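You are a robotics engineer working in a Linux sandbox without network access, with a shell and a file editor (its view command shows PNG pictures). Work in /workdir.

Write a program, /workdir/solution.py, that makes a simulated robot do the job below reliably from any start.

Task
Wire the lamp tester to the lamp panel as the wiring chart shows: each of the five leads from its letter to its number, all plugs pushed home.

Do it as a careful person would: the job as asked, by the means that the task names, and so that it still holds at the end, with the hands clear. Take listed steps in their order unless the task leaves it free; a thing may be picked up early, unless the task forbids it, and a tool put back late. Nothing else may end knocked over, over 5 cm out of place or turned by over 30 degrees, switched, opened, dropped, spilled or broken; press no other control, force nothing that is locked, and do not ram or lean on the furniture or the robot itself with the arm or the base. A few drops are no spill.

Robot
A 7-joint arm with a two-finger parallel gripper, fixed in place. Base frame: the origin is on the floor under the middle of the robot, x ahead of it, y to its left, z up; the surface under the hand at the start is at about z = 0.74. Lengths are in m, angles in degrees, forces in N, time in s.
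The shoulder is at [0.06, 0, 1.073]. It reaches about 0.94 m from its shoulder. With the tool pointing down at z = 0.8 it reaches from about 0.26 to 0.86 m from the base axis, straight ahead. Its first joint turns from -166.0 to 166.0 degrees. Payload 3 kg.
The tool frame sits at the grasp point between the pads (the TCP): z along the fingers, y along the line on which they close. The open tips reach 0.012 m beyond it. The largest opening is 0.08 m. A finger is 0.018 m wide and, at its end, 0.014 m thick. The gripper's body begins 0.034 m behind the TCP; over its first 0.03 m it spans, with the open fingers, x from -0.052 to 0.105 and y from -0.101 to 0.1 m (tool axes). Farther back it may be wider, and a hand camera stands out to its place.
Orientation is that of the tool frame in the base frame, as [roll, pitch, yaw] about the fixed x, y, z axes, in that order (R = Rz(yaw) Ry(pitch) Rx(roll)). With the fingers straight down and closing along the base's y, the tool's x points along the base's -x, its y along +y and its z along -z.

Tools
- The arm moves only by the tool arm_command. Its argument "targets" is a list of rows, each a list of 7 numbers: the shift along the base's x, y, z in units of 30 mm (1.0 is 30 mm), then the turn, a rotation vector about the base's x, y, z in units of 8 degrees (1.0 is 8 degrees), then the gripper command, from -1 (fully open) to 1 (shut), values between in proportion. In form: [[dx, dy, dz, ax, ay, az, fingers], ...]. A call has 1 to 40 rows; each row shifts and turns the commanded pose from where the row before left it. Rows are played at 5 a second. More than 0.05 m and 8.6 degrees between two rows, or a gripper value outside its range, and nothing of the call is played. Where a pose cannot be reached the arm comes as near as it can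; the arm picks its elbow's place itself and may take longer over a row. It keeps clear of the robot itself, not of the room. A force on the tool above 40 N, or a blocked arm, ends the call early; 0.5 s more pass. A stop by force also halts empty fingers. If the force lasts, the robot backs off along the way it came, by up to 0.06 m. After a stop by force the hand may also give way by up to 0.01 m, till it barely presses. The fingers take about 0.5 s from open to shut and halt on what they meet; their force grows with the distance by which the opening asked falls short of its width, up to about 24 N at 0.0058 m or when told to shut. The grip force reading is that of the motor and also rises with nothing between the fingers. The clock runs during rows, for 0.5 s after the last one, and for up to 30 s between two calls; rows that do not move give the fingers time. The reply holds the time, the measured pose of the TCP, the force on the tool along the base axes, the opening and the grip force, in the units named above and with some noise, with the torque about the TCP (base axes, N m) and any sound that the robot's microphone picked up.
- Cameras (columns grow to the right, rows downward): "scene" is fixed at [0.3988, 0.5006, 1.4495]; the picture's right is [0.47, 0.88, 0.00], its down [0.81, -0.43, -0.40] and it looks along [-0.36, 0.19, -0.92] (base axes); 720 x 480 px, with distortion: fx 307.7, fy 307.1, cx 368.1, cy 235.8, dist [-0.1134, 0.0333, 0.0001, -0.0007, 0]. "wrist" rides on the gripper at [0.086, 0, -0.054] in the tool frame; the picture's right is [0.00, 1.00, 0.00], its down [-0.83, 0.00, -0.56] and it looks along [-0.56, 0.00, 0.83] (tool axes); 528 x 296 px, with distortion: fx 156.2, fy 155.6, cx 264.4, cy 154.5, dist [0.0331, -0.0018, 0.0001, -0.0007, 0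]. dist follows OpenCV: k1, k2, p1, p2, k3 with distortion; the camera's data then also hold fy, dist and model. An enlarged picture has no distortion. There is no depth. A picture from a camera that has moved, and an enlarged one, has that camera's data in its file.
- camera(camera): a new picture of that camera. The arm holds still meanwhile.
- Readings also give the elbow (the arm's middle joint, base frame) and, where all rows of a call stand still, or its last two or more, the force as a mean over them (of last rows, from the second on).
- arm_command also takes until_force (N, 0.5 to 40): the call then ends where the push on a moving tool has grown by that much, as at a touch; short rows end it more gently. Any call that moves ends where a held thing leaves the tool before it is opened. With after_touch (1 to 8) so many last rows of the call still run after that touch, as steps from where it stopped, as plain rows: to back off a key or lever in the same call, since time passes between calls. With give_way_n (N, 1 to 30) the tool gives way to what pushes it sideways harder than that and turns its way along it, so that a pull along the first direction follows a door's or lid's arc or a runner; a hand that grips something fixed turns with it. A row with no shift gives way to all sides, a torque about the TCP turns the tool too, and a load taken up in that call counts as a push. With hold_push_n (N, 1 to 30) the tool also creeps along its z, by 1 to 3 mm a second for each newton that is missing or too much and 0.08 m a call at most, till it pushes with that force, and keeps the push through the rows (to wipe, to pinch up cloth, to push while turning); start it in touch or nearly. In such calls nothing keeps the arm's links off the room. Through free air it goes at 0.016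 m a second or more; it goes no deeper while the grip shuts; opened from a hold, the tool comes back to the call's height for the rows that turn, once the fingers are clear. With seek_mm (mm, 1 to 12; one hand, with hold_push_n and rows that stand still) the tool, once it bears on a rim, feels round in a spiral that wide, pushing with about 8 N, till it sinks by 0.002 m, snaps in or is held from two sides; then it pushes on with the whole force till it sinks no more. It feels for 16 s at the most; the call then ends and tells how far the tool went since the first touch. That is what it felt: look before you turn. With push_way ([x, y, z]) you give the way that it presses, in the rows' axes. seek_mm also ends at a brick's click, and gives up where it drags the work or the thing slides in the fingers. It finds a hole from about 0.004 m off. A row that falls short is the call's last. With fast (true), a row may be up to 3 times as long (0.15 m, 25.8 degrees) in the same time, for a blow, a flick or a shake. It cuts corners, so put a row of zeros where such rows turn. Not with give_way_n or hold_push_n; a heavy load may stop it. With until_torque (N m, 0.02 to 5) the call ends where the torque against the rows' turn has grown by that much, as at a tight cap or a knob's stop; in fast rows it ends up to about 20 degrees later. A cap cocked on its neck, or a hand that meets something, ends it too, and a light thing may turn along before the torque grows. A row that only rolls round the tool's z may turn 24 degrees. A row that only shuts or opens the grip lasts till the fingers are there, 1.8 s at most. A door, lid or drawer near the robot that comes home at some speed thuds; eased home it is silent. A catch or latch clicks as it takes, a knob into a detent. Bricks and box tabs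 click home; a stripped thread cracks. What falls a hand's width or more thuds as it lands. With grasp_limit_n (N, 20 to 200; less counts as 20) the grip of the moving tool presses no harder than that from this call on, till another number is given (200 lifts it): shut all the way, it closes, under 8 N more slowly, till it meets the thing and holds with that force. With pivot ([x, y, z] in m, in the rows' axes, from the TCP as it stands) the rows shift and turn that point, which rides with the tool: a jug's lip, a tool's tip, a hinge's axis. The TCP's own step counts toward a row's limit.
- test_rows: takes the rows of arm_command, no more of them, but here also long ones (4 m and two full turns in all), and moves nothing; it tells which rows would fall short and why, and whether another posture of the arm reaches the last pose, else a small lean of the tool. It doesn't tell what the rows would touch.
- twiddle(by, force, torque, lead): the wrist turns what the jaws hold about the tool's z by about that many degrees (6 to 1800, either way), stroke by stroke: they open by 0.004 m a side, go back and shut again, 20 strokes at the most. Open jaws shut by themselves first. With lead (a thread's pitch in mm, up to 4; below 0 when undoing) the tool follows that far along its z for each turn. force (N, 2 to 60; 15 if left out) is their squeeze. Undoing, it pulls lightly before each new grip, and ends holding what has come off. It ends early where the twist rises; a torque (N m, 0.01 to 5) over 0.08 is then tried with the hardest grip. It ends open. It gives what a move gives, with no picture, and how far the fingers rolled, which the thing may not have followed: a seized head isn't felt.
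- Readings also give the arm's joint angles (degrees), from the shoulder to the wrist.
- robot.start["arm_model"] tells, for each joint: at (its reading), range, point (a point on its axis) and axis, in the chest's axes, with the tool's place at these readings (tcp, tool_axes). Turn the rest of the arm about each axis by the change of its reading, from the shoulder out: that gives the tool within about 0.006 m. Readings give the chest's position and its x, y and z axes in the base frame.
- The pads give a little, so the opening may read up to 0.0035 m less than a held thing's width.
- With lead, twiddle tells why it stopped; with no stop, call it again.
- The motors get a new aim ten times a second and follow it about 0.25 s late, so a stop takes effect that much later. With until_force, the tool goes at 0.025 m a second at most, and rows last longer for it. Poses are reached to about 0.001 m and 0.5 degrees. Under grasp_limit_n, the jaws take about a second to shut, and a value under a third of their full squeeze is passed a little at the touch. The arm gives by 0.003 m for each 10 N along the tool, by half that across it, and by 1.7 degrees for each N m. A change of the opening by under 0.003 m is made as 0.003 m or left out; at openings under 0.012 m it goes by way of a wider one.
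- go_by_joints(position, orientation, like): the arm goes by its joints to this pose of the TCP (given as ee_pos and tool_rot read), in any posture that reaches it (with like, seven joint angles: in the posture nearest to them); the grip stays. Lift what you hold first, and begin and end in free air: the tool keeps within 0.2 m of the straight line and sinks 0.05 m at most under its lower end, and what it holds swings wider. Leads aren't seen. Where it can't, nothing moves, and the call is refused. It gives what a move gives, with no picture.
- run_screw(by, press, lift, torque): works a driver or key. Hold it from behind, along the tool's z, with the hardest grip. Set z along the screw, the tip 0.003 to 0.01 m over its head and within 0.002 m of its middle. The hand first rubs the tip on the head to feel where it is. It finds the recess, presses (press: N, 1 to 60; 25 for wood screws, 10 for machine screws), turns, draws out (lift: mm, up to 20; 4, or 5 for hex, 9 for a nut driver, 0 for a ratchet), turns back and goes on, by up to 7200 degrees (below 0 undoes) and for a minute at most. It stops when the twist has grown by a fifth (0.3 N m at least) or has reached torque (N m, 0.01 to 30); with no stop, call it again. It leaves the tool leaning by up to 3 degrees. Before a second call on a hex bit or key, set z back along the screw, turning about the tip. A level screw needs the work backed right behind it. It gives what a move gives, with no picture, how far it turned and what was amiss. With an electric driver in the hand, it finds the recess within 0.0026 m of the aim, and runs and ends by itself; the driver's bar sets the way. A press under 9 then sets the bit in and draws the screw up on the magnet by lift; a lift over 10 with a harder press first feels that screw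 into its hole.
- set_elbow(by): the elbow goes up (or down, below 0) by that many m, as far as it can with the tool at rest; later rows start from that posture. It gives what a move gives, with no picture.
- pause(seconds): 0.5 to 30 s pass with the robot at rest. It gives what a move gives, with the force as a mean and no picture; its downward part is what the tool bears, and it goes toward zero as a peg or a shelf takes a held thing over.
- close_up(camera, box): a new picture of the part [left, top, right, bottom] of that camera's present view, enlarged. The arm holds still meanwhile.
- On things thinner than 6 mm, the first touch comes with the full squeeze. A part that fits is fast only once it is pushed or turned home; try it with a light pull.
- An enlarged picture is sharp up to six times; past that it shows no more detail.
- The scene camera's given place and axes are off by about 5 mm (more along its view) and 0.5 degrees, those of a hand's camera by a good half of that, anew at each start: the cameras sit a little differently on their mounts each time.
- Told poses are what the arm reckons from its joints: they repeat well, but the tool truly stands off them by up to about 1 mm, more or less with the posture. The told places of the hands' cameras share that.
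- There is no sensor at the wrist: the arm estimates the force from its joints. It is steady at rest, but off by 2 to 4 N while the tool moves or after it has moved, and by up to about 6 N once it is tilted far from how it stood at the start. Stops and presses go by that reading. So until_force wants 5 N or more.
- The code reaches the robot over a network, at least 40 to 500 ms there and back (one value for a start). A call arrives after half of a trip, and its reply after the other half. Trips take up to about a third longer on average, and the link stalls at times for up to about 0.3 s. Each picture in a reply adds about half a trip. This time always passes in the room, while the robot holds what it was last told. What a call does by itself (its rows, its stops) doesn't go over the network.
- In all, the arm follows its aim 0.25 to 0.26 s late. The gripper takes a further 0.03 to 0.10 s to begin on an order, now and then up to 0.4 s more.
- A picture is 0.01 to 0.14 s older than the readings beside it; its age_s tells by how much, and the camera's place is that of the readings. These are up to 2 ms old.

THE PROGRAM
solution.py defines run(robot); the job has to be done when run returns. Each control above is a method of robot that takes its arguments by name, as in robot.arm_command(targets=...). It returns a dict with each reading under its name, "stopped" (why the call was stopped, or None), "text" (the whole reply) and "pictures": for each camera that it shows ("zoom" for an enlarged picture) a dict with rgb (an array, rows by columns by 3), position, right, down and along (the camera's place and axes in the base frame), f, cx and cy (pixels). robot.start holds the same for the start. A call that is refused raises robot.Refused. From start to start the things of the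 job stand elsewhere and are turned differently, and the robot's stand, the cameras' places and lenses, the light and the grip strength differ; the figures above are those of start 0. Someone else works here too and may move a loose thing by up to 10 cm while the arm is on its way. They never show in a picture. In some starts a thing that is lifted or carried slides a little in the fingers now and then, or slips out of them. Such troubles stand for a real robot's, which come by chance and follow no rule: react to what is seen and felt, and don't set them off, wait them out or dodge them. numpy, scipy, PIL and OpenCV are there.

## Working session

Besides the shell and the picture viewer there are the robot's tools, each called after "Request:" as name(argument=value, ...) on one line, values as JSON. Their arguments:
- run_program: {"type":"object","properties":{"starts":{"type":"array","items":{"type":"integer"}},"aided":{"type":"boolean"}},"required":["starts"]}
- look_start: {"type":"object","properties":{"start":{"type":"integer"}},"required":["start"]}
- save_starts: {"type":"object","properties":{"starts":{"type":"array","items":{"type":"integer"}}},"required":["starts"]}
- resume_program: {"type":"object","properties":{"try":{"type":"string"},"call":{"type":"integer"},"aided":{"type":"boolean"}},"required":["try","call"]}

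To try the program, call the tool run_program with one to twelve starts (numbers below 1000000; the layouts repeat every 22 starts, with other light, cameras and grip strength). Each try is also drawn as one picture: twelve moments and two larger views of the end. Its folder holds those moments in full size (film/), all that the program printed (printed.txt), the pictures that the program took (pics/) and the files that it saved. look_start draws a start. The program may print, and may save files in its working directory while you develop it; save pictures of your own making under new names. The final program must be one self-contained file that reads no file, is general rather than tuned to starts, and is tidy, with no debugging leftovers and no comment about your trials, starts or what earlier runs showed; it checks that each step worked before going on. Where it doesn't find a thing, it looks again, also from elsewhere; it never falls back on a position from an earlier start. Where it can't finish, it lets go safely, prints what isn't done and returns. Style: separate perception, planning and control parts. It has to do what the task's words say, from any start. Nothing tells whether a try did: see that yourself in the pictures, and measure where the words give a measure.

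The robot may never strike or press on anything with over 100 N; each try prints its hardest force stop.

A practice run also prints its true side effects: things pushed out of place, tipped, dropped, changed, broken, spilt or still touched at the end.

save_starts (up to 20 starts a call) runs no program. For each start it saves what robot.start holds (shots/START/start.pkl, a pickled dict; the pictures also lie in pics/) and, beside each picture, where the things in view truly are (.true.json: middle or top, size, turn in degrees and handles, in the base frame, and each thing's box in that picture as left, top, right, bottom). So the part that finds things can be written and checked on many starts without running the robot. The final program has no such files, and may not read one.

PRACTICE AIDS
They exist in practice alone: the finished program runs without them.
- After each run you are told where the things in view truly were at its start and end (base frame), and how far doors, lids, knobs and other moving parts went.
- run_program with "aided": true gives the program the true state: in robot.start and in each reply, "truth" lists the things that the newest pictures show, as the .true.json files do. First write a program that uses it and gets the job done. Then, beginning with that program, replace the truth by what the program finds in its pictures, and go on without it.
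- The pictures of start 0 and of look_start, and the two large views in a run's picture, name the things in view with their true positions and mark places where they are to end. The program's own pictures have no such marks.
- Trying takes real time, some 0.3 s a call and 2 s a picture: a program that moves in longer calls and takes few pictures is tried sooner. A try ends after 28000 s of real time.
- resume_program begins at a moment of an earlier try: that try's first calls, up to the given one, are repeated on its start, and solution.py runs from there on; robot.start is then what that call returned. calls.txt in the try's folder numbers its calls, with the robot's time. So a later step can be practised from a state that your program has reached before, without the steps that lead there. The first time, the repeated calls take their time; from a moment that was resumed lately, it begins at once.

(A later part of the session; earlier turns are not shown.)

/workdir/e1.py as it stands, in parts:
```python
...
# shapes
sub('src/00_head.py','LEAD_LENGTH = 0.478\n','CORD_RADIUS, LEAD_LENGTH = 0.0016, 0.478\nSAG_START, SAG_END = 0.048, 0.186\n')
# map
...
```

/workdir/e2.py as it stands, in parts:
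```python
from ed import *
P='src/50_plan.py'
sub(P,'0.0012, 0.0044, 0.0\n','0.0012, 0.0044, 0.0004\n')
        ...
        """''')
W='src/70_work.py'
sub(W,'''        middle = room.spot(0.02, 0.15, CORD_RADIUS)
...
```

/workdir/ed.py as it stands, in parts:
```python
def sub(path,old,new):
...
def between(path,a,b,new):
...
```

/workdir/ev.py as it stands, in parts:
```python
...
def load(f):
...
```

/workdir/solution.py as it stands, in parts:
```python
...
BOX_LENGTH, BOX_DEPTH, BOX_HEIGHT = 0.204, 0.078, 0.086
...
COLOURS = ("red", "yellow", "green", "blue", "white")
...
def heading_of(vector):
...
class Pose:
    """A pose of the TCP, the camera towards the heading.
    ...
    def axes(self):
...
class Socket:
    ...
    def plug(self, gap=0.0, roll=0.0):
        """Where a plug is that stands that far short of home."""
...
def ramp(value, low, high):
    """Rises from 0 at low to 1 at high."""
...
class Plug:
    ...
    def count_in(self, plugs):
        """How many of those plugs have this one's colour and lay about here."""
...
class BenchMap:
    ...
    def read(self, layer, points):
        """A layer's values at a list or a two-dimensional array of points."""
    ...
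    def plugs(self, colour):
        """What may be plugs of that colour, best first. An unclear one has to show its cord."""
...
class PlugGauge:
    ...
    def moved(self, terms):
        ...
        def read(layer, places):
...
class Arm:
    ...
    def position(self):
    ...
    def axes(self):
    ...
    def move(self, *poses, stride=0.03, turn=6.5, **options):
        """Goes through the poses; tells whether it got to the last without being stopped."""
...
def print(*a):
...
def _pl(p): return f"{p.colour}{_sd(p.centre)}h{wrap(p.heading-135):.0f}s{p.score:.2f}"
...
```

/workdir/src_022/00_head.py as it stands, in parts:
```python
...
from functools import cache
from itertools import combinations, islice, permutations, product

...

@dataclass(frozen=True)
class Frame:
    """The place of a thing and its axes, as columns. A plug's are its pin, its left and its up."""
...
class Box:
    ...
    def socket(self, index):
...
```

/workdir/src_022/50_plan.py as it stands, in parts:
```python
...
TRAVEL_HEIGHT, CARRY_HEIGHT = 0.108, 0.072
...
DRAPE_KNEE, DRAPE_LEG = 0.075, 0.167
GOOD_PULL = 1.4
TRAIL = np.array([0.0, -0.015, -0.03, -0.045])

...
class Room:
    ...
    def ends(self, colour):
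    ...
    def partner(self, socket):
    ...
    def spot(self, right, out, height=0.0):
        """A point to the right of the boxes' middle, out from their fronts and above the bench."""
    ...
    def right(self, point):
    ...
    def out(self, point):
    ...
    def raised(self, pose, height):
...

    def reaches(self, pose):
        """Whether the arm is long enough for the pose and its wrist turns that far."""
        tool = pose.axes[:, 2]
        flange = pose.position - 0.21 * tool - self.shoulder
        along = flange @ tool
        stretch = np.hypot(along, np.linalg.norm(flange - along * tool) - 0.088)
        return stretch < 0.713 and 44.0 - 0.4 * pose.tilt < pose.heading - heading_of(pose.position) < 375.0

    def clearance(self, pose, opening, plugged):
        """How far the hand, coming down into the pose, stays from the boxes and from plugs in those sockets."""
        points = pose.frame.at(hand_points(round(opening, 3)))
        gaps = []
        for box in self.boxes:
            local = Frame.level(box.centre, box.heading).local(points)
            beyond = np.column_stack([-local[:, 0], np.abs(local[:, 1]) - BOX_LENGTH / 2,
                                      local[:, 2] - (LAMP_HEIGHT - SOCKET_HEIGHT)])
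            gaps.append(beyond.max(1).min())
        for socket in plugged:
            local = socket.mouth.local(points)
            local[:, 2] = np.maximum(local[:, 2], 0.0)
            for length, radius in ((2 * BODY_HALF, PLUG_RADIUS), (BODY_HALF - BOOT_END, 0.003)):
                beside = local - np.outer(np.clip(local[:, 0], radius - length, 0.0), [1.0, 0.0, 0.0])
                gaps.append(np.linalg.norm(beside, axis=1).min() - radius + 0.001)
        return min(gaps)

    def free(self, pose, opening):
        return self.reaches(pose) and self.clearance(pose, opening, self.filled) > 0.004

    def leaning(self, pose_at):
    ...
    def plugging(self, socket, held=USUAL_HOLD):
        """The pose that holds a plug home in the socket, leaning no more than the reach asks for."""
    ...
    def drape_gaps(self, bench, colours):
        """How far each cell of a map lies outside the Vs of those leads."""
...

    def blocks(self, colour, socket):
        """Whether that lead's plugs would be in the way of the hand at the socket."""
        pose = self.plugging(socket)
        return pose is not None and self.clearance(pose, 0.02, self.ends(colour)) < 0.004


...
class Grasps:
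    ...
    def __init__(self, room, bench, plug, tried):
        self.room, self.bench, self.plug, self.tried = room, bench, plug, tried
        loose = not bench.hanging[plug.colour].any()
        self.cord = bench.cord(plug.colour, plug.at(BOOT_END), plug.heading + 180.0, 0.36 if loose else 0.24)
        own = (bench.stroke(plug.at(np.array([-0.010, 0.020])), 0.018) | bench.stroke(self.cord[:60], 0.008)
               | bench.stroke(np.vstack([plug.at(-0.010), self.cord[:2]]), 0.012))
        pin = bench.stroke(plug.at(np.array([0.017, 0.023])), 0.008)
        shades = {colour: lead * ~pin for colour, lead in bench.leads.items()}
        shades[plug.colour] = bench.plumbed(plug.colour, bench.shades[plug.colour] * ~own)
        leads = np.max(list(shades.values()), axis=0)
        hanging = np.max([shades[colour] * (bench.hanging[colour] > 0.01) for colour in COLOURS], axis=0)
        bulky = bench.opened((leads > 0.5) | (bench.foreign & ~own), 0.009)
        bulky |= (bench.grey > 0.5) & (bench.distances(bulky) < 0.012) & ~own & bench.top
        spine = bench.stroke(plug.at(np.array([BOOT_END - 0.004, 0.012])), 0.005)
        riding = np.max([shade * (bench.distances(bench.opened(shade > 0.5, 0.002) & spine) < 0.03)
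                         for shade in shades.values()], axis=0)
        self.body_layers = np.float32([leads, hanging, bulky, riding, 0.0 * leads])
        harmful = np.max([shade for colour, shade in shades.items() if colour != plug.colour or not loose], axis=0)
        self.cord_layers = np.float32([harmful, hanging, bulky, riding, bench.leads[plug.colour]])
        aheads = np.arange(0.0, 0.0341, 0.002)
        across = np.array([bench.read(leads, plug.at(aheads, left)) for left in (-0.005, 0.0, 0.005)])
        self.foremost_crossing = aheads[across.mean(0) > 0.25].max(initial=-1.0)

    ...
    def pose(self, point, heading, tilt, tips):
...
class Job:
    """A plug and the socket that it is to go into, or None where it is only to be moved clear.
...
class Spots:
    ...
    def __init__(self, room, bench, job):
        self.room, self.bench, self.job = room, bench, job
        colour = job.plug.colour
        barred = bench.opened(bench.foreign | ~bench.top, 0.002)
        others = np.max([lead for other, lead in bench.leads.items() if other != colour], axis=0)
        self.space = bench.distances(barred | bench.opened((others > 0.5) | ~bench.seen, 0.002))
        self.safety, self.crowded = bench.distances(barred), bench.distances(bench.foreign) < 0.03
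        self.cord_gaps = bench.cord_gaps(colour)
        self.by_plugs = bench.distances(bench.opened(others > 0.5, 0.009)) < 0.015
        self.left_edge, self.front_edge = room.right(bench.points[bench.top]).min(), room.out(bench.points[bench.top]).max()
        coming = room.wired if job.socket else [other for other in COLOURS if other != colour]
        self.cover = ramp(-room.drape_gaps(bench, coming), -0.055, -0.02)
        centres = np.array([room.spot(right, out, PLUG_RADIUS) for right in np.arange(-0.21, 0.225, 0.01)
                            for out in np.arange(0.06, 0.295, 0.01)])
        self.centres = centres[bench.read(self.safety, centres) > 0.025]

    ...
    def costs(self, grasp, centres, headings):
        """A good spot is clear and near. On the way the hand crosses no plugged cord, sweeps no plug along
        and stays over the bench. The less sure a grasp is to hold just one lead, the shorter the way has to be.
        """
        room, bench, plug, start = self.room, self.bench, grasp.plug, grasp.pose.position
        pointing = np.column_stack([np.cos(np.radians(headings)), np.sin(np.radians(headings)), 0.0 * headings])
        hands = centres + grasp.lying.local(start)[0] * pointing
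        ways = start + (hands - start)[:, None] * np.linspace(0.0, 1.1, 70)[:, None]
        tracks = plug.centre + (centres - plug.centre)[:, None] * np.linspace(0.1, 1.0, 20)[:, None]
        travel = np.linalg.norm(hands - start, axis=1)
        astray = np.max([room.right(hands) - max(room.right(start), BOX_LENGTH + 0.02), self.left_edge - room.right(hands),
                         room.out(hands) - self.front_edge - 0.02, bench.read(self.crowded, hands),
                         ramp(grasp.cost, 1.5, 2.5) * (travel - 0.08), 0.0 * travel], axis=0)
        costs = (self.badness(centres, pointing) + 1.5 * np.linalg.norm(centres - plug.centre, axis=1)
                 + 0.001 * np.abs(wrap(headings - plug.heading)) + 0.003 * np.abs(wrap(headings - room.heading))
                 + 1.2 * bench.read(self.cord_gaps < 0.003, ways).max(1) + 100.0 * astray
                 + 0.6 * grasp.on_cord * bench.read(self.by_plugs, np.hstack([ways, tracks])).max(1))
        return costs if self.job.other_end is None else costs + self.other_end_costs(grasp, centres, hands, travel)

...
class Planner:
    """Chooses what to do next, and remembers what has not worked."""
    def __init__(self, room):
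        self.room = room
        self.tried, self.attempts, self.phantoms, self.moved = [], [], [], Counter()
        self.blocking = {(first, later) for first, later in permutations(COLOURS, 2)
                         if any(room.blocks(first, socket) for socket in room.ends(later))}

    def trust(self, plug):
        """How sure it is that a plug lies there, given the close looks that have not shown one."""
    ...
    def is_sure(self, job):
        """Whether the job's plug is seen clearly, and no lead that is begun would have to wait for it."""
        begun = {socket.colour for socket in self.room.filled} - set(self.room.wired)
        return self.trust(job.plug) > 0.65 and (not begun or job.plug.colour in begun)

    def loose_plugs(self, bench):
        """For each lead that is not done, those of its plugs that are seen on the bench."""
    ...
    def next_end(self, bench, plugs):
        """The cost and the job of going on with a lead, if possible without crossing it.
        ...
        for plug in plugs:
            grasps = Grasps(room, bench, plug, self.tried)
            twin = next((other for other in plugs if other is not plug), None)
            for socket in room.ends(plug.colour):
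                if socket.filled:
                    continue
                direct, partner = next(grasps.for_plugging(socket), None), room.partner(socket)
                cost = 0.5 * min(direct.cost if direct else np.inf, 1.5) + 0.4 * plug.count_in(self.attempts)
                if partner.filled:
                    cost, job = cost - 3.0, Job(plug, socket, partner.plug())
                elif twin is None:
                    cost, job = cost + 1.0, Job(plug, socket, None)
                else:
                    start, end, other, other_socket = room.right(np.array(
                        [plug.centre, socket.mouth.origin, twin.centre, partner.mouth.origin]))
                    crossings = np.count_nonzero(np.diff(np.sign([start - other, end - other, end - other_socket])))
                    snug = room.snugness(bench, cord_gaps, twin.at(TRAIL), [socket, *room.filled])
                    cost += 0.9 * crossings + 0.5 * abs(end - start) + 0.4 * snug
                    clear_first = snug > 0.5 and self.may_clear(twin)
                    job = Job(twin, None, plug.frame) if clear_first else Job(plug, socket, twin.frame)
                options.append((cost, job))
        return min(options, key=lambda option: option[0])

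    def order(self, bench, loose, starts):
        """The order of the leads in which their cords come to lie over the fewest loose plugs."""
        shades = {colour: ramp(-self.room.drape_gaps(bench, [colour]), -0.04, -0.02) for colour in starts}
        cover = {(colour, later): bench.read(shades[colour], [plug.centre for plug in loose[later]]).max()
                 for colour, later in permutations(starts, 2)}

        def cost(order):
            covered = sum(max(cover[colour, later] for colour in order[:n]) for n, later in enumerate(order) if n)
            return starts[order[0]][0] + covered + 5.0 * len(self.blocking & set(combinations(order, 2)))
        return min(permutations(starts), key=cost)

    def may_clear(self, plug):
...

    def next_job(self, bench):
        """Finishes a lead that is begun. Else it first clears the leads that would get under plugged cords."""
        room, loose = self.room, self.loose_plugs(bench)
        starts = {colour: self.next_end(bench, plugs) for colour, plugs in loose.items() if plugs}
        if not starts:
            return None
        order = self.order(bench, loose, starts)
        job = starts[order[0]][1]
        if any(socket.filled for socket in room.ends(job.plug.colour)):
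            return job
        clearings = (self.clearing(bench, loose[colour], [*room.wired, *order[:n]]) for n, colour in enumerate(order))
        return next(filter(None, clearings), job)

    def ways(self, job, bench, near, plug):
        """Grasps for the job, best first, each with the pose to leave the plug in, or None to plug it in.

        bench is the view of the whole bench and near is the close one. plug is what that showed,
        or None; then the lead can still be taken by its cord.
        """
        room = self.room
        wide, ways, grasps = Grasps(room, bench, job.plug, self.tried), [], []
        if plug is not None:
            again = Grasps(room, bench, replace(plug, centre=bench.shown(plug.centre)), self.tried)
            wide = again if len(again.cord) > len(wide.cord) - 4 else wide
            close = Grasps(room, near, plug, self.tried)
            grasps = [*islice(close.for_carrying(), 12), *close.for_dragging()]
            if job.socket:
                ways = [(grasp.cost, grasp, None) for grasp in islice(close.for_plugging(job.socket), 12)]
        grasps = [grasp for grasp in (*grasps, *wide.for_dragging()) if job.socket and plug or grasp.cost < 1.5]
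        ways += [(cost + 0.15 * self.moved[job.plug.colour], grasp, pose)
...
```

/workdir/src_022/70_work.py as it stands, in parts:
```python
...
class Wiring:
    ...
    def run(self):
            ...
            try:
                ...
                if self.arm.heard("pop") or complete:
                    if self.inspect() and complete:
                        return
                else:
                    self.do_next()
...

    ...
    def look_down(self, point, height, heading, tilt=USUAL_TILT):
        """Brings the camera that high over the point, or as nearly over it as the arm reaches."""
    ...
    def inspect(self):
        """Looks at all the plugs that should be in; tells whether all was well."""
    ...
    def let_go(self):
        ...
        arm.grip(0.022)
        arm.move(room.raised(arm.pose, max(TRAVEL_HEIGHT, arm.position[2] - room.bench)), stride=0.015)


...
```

View /workdir/v/a.png

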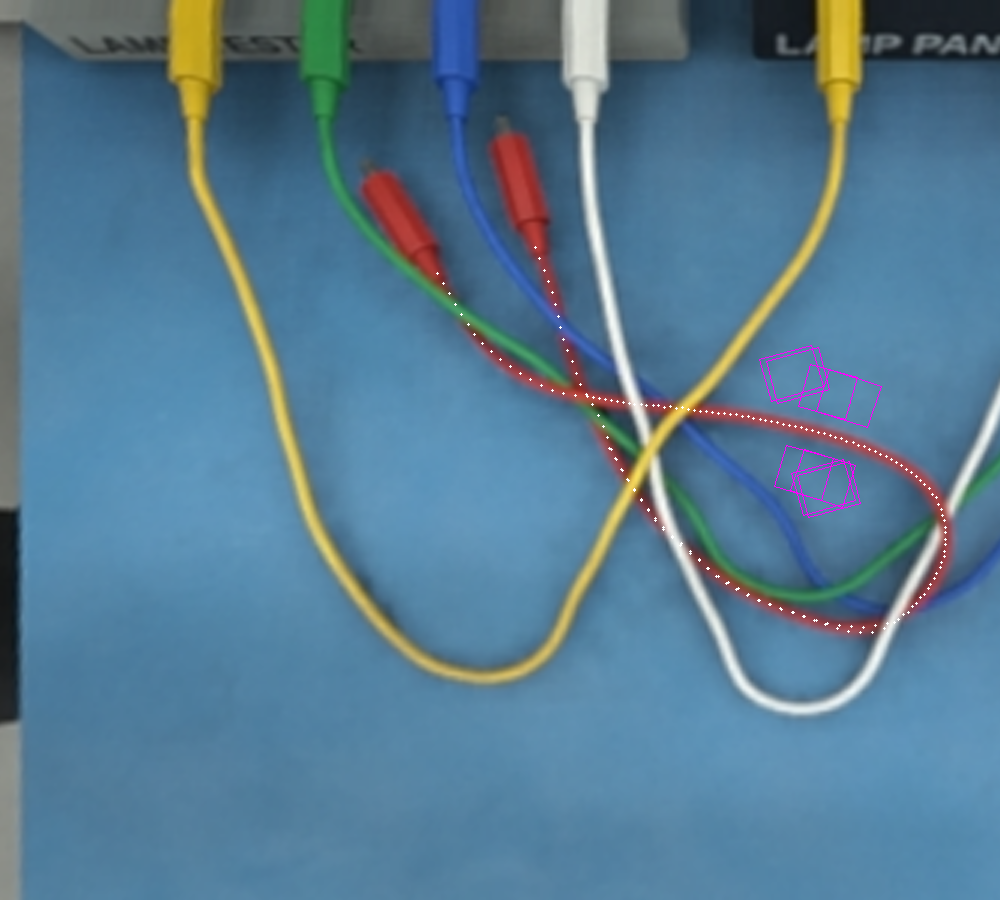

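```bash
cd /workdir && cat > /tmp/e.py <<'EOF'
from ed import *
p='src/50_plan.py'
between(p,'    def order(self, bench, loose, starts):','    def ways(self, job','''    def next_job(self, bench):
        """Goes on with the lead that comes first in the order in which the fewest cords come to lie over loose plugs."""
        loose = {colour: plugs for colour, plugs in self.loose_plugs(bench).items() if plugs}
        starts = {colour: self.next_end(bench, plugs) for colour, plugs in loose.items()}
        shades = {colour: ramp(-self.room.drape_gaps(bench, [colour]), -0.04, -0.015) for colour in loose}
        cover = {(colour, later): bench.read(shades[colour], [plug.centre for plug in loose[later]]).sum()
                 for colour, later in permutations(loose, 2)}

        def cost(order):
            return starts[order[0]][0] + sum(0.7 * cover[pair] + 8.0 * (pair in self.blocking)
                                             for pair in combinations(order, 2))
        return starts[min(permutations(loose), key=cost)[0]][1] if loose else None

''')
sub(p,"clear_first = snug > 0.5 and self.may_clear(twin)","""clear_first = (snug > 0.5 and twin.score > 0.65 and twin.count_in(self.attempts) < 2
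                                   and self.moved[twin.colour] < 3)""")
sub(p,"cost, job = cost - 3.0, Job(plug, socket, partner.plug())","cost, job = cost - 6.0, Job(plug, socket, partner.plug())")
sub(p,"GOOD_PULL = 1.4\n","")
sub(p,"""        coming = room.wired if job.socket else [other for other in COLOURS if other != colour]
        self.cover = ramp(-room.drape_gaps(bench, coming), -0.055, -0.02)
""","""        self.cover = ramp(-room.drape_gaps(bench, room.wired), -0.055, -0.02)
""")
sub(p,"""        astray = np.max([room.right(hands) - max(room.right(start), BOX_LENGTH + 0.02), self.left_edge - room.right(hands),
                         room.out(hands) - self.front_edge - 0.02, bench.read(self.crowded, hands),
""","""        astray = np.max([room.right(hands) - max(room.right(start), BOX_LENGTH + 0.02),
                         min(room.right(start), self.left_edge + 0.04) - room.right(hands),
                         room.out(hands) - self.front_edge, bench.read(self.crowded, hands),
""")
between(p,'    def reaches(self, pose):','    def clearance(','''    def stretch(self, pose):
        """How far the wrist is from the shoulder in the pose."""
        tool = pose.axes[:, 2]
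        flange = pose.position - 0.21 * tool - self.shoulder
        along = flange @ tool
        return np.hypot(along, np.linalg.norm(flange - along * tool) - 0.088)

    def reaches(self, pose):
        """Whether the arm is long enough for the pose and its wrist turns that far."""
        turn = pose.heading - heading_of(pose.position)
        return self.stretch(pose) < 0.713 and 44.0 - 0.4 * pose.tilt < turn < 375.0

''')
sub(p,"""        return self.reaches(pose) and self.clearance(pose, opening, self.filled) > 0.004
""","""        \"\"\"Whether the hand can come down into the pose and rise from it again.\"\"\"
        return (self.reaches(pose) and self.stretch(self.raised(pose, TRAVEL_HEIGHT)) > 0.235
                and self.clearance(pose, opening, self.filled) > 0.004)
""")
p='src/70_work.py'
sub(p,"""        arm.move(room.raised(arm.pose, max(TRAVEL_HEIGHT, arm.position[2] - room.bench)), stride=0.015)
""","""        if not arm.move(room.raised(arm.pose, max(TRAVEL_HEIGHT, arm.position[2] - room.bench)), stride=0.015):
            arm.move(replace(arm.pose, position=room.spot(0.0, 0.17, 0.2)), stride=0.015)
""")
sub(p,"""                    if self.inspect() and complete:
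                        return
""","""                    if self.inspect() and complete:
                        return self.look_down(self.room.spot(0.0, 0.17), 0.31, self.room.heading)
""")
EOF
python /tmp/e.py && sh mk.sh && cat > t26.py <<'EOF'
from ev import *
import solution as S, lib
for a in sys.argv[1:]:
    n,room,mk,_,cell=[m for m in load('runs/'+a) if m[4]==.001][0]; S._S['room']=room; b=mk(); P=Planner(room)
    loose=P.loose_plugs(b)
    shades = {c: ramp(-room.drape_gaps(b, [c]), -0.04, -0.015) for c in loose}
    cover = {(c, l): b.read(shades[c], [p.centre for p in loose[l]]).sum() for c, l in permutations(loose, 2)}
    st={c:P.next_end(b,p) for c,p in loose.items()}
    cost=lambda o: st[o[0]][0]+sum(.7*cover[p]+8*(p in P.blocking) for p in combinations(o,2))
    o=min(permutations(loose),key=cost)
    print(a[4:],''.join(c[0] for c in o),[round(sum(cover[c,l] for c in o[:i]),1) for i,l in enumerate(o)],[x[0]+y[0] for x,y in P.blocking],
      round(min(room.stretch(room.raised(room.plugging(k),TRAVEL_HEIGHT)) for k in room.sockets),3), round(room.stretch(Pose(room.spot(-.2,.2,TRAVEL_HEIGHT),135,29)),3))
EOF
python t26.py 022_start{36,38,42,31,28,22,24,40,37,23,25,29} 021_start{10,21} 019_start{5,11,12,13,17,19} 018_start{4,8} | sed 's/np.float32//g'
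```

```text
start36 wrgyb [0, (2.0), (2.0), (0.9), (2.3)] [] 0.367 0.318
start38 wybrg [0, (1.6), (1.3), (6.0), (2.0)] ['rb', 'gb'] 0.397 0.37
start42 rbwgy [0, (1.0), (2.2), (1.8), (0.4)] [] 0.368 0.318
start31 bwrgy [0, (1.4), (4.0), (1.7), (0.0)] [] 0.257 0.222
start28 rwybg [0, (2.0), (0.0), (3.2), (1.5)] [] 0.309 0.223
start22 rbwgy [0, (1.4), (2.0), (1.5), (2.1)] [] 0.322 0.267
start24 rwybg [0, (2.0), (0.0), (2.9), (0.0)] [] 0.323 0.268
start40 rybwg [0, (1.0), (0.0), (4.0), (1.6)] [] 0.341 0.236
start37 rbwgy [0, (0.0), (3.0), (1.7), (0.2)] [] 0.368 0.318
start23 wbgry [0, (1.9), (0.0), (1.6), (1.6)] ['rb', 'gb'] 0.386 0.379
start25 rbwgy [0, (0.0), (2.2), (2.0), (0.0)] [] 0.378 0.283
start29 bwrgy [0, (0.0), (1.0), (1.5), (1.0)] [] 0.303 0.272
start10 bwgry [0, (1.2), (0.0), (3.4), (0.0)] [] 0.336 0.33
start21 bwryg [0, (1.0), (0.0), (1.3), (0.7)] [] 0.378 0.283
start5 bwryg [0, (0.0), (3.6), (1.6), (0.7)] [] 0.257 0.222
start11 rybwg [0, (0.9), (0.0), (4.0), (1.7)] [] 0.348 0.271
start12 rbwyg [0, (1.8), (2.0), (1.3), (2.7)] [] 0.323 0.268
start13 rbwgy [0, (0.9), (3.2), (1.2), (0.9)] [] 0.323 0.268
start17 bwrgy [0, (1.0), (3.3), (1.8), (0.5)] [] 0.349 0.321
start19 bwgry [0, (0.8), (0.0), (0.3), (0.4)] [] 0.28 0.219
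start4 rbwgy [0, (1.0), (2.5), (2.0), (0.0)] [] 0.35 0.322
start8 wybgr [0, (0.0), (1.3), (1.0), (1.0)] [] 0.348 0.271
```

```bash
cd /workdir && cat > /tmp/e.py <<'EOF'
from ed import *
p='src/50_plan.py'
between(p,'    def next_job(self, bench):','    def ways(self, job','''    def next_job(self, bench):
        """Goes on with the first lead of the order in which the fewest cords come to lie over loose plugs."""
        room = self.room
        loose = {colour: plugs for colour, plugs in self.loose_plugs(bench).items() if plugs}
        starts = {colour: self.next_end(bench, plugs) for colour, plugs in loose.items()}
        shades = {colour: ramp(-room.drape_gaps(bench, [colour]), -0.04, -0.015) for colour in COLOURS}
        cover = {(colour, later): bench.read(shades[colour], [plug.centre for plug in loose[later]]).sum()
                 for colour, later in product(COLOURS, loose)}

        def cost(order):
            covers = [sum(cover[colour, later] for colour in (*room.wired, *order[:n])) for n, later in enumerate(order)]
            return starts[order[0]][0] + sum(0.4 * covered + 0.1 * covered ** 2 for covered in covers)
        return starts[min(permutations(loose), key=cost)[0]][1] if loose else None

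''')
sub(p,'''        self.blocking = {(first, later) for first, later in permutations(COLOURS, 2)
                         if any(room.blocks(first, socket) for socket in room.ends(later))}
''','''        self.cramped = [socket for socket in room.sockets if room.is_cramped(socket)]

    @property
    def begun(self):
        """The colours of the leads that are to be finished next. One with a plug in a cramped socket may wait."""
        return {socket.colour for socket in self.room.filled if socket not in self.cramped} - set(self.room.wired)
''')
between(p,'    def blocks(self, colour, socket):','@dataclass\nclass Grasp:','''    def is_cramped(self, socket):
        """Whether the hand has to lean so far at the socket that other plugs would be in its way."""
        pose, others = self.plugging(socket), [other for other in self.sockets if other is not socket]
        return pose is not None and self.clearance(pose, 0.02, others) < 0.004


''')
sub(p,'''        begun = {socket.colour for socket in self.room.filled} - set(self.room.wired)
        return self.trust(job.plug) > 0.65 and (not begun or job.plug.colour in begun)''','''        return self.trust(job.plug) > 0.65 and (not self.begun or job.plug.colour in self.begun)''')
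sub(p,'''                if partner.filled:
                    cost, job = cost - 6.0, Job(plug, socket, partner.plug())
''','''                cost -= 20.0 * (socket in self.cramped) + 10.0 * (plug.colour in self.begun)
                if partner.filled:
                    job = Job(plug, socket, partner.plug())
''')
sub('src/00_head.py','from itertools import combinations, islice','from itertools import islice')
EOF
python /tmp/e.py && grep -n combinations src/*.py; sh mk.sh && cat > t26.py <<'EOF'
from ev import *
import solution as S, lib
for a in sys.argv[1:]:
    n,room,mk,_,cell=[m for m in load('runs/'+a) if m[4]==.001][0]; S._S['room']=room; b=mk(); P=Planner(room)
    j=P.next_job(b); loose=P.loose_plugs(b)
    for k in P.cramped: k.filled=True; loose[k.colour]=[min(loose[k.colour],key=lambda p:room.right(p.centre))]
    shades = {c: ramp(-room.drape_gaps(b, [c]), -0.04, -0.015) for c in loose}
    cover = {(c, l): b.read(shades[c], [p.centre for p in loose[l]]).sum() for c, l in permutations(loose, 2)}
    st={c:P.next_end(b,p) for c,p in loose.items()}
    cv=lambda o:[sum(cover[c,l] for c in o[:i]) for i,l in enumerate(o)]
    o=min(permutations(loose),key=lambda o: st[o[0]][0]+sum(.4*t+.1*t*t for t in cv(o)))
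    print(a[4:],S._pl(j.plug),j.socket and j.socket.name[7:18:10],''.join(c[0] for c in o),np.round(cv(o),1),[k.name for k in P.cramped])
EOF
python t26.py 022_start{36,38,42,31,28,22,24,40,37,23,25,29} 021_start{10,21} 019_start{5,17} 018_start{4,8}
```

```text
start36 white(161,38)h-24s0.92  wrgyb [0.  2.  2.  0.9 2.3] []
start38 blue(224,152)h-13s0.91  rwybg [0.  2.  2.4 1.  2. ] ['P5']
start42 red(137,75)h-18s0.93  rbwgy [0.  1.  2.2 1.8 0.4] []
start31 blue(125,38)h-9s0.87  brwgy [0.  2.  3.4 1.7 0. ] []
start28 red(117,39)h-12s0.94  rwybg [0.  2.  0.  3.2 1.5] []
start22 red(93,43)h-19s0.93  rbwgy [0.  1.4 2.  1.5 2.1] []
start24 red(120,73)h-9s0.95  rbwyg [0. 1. 3. 1. 0.] []
start40 red(147,60)h-9s0.94  rybwg [0.  1.  0.  4.  1.6] []
start37 red(149,96)h-9s0.96  rwbgy [0.  2.  1.  1.7 0.2] []
start23 blue(212,145)h-16s0.91  wbgry [0.  1.  0.  1.6 1.6] ['P5']
start25 red(107,49)h10s0.92  rbwgy [0.  0.  2.2 2.  0. ] []
start29 blue(197,154)h-11s0.89  bwrgy [0.  0.  1.  1.5 1. ] []
start10 blue(180,94)h11s0.88  bwrgy [0.  1.2 2.  2.  0. ] []
start21 blue(101,62)h-7s0.88  bwryg [0.  1.  0.  1.3 0.7] []
start5 blue(138,47)h4s0.84  brwyg [0.  2.  2.  1.6 0.7] []
start17 blue(208,74)h-29s0.84  bwrgy [0.  1.  3.3 1.8 0.5] []
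start4 red(133,71)h-18s0.92  rbwgy [0.  1.  2.5 2.  0. ] []
start8 white(54,117)h-9s0.91  wybgr [0.  0.  1.3 1.  1. ] []
```

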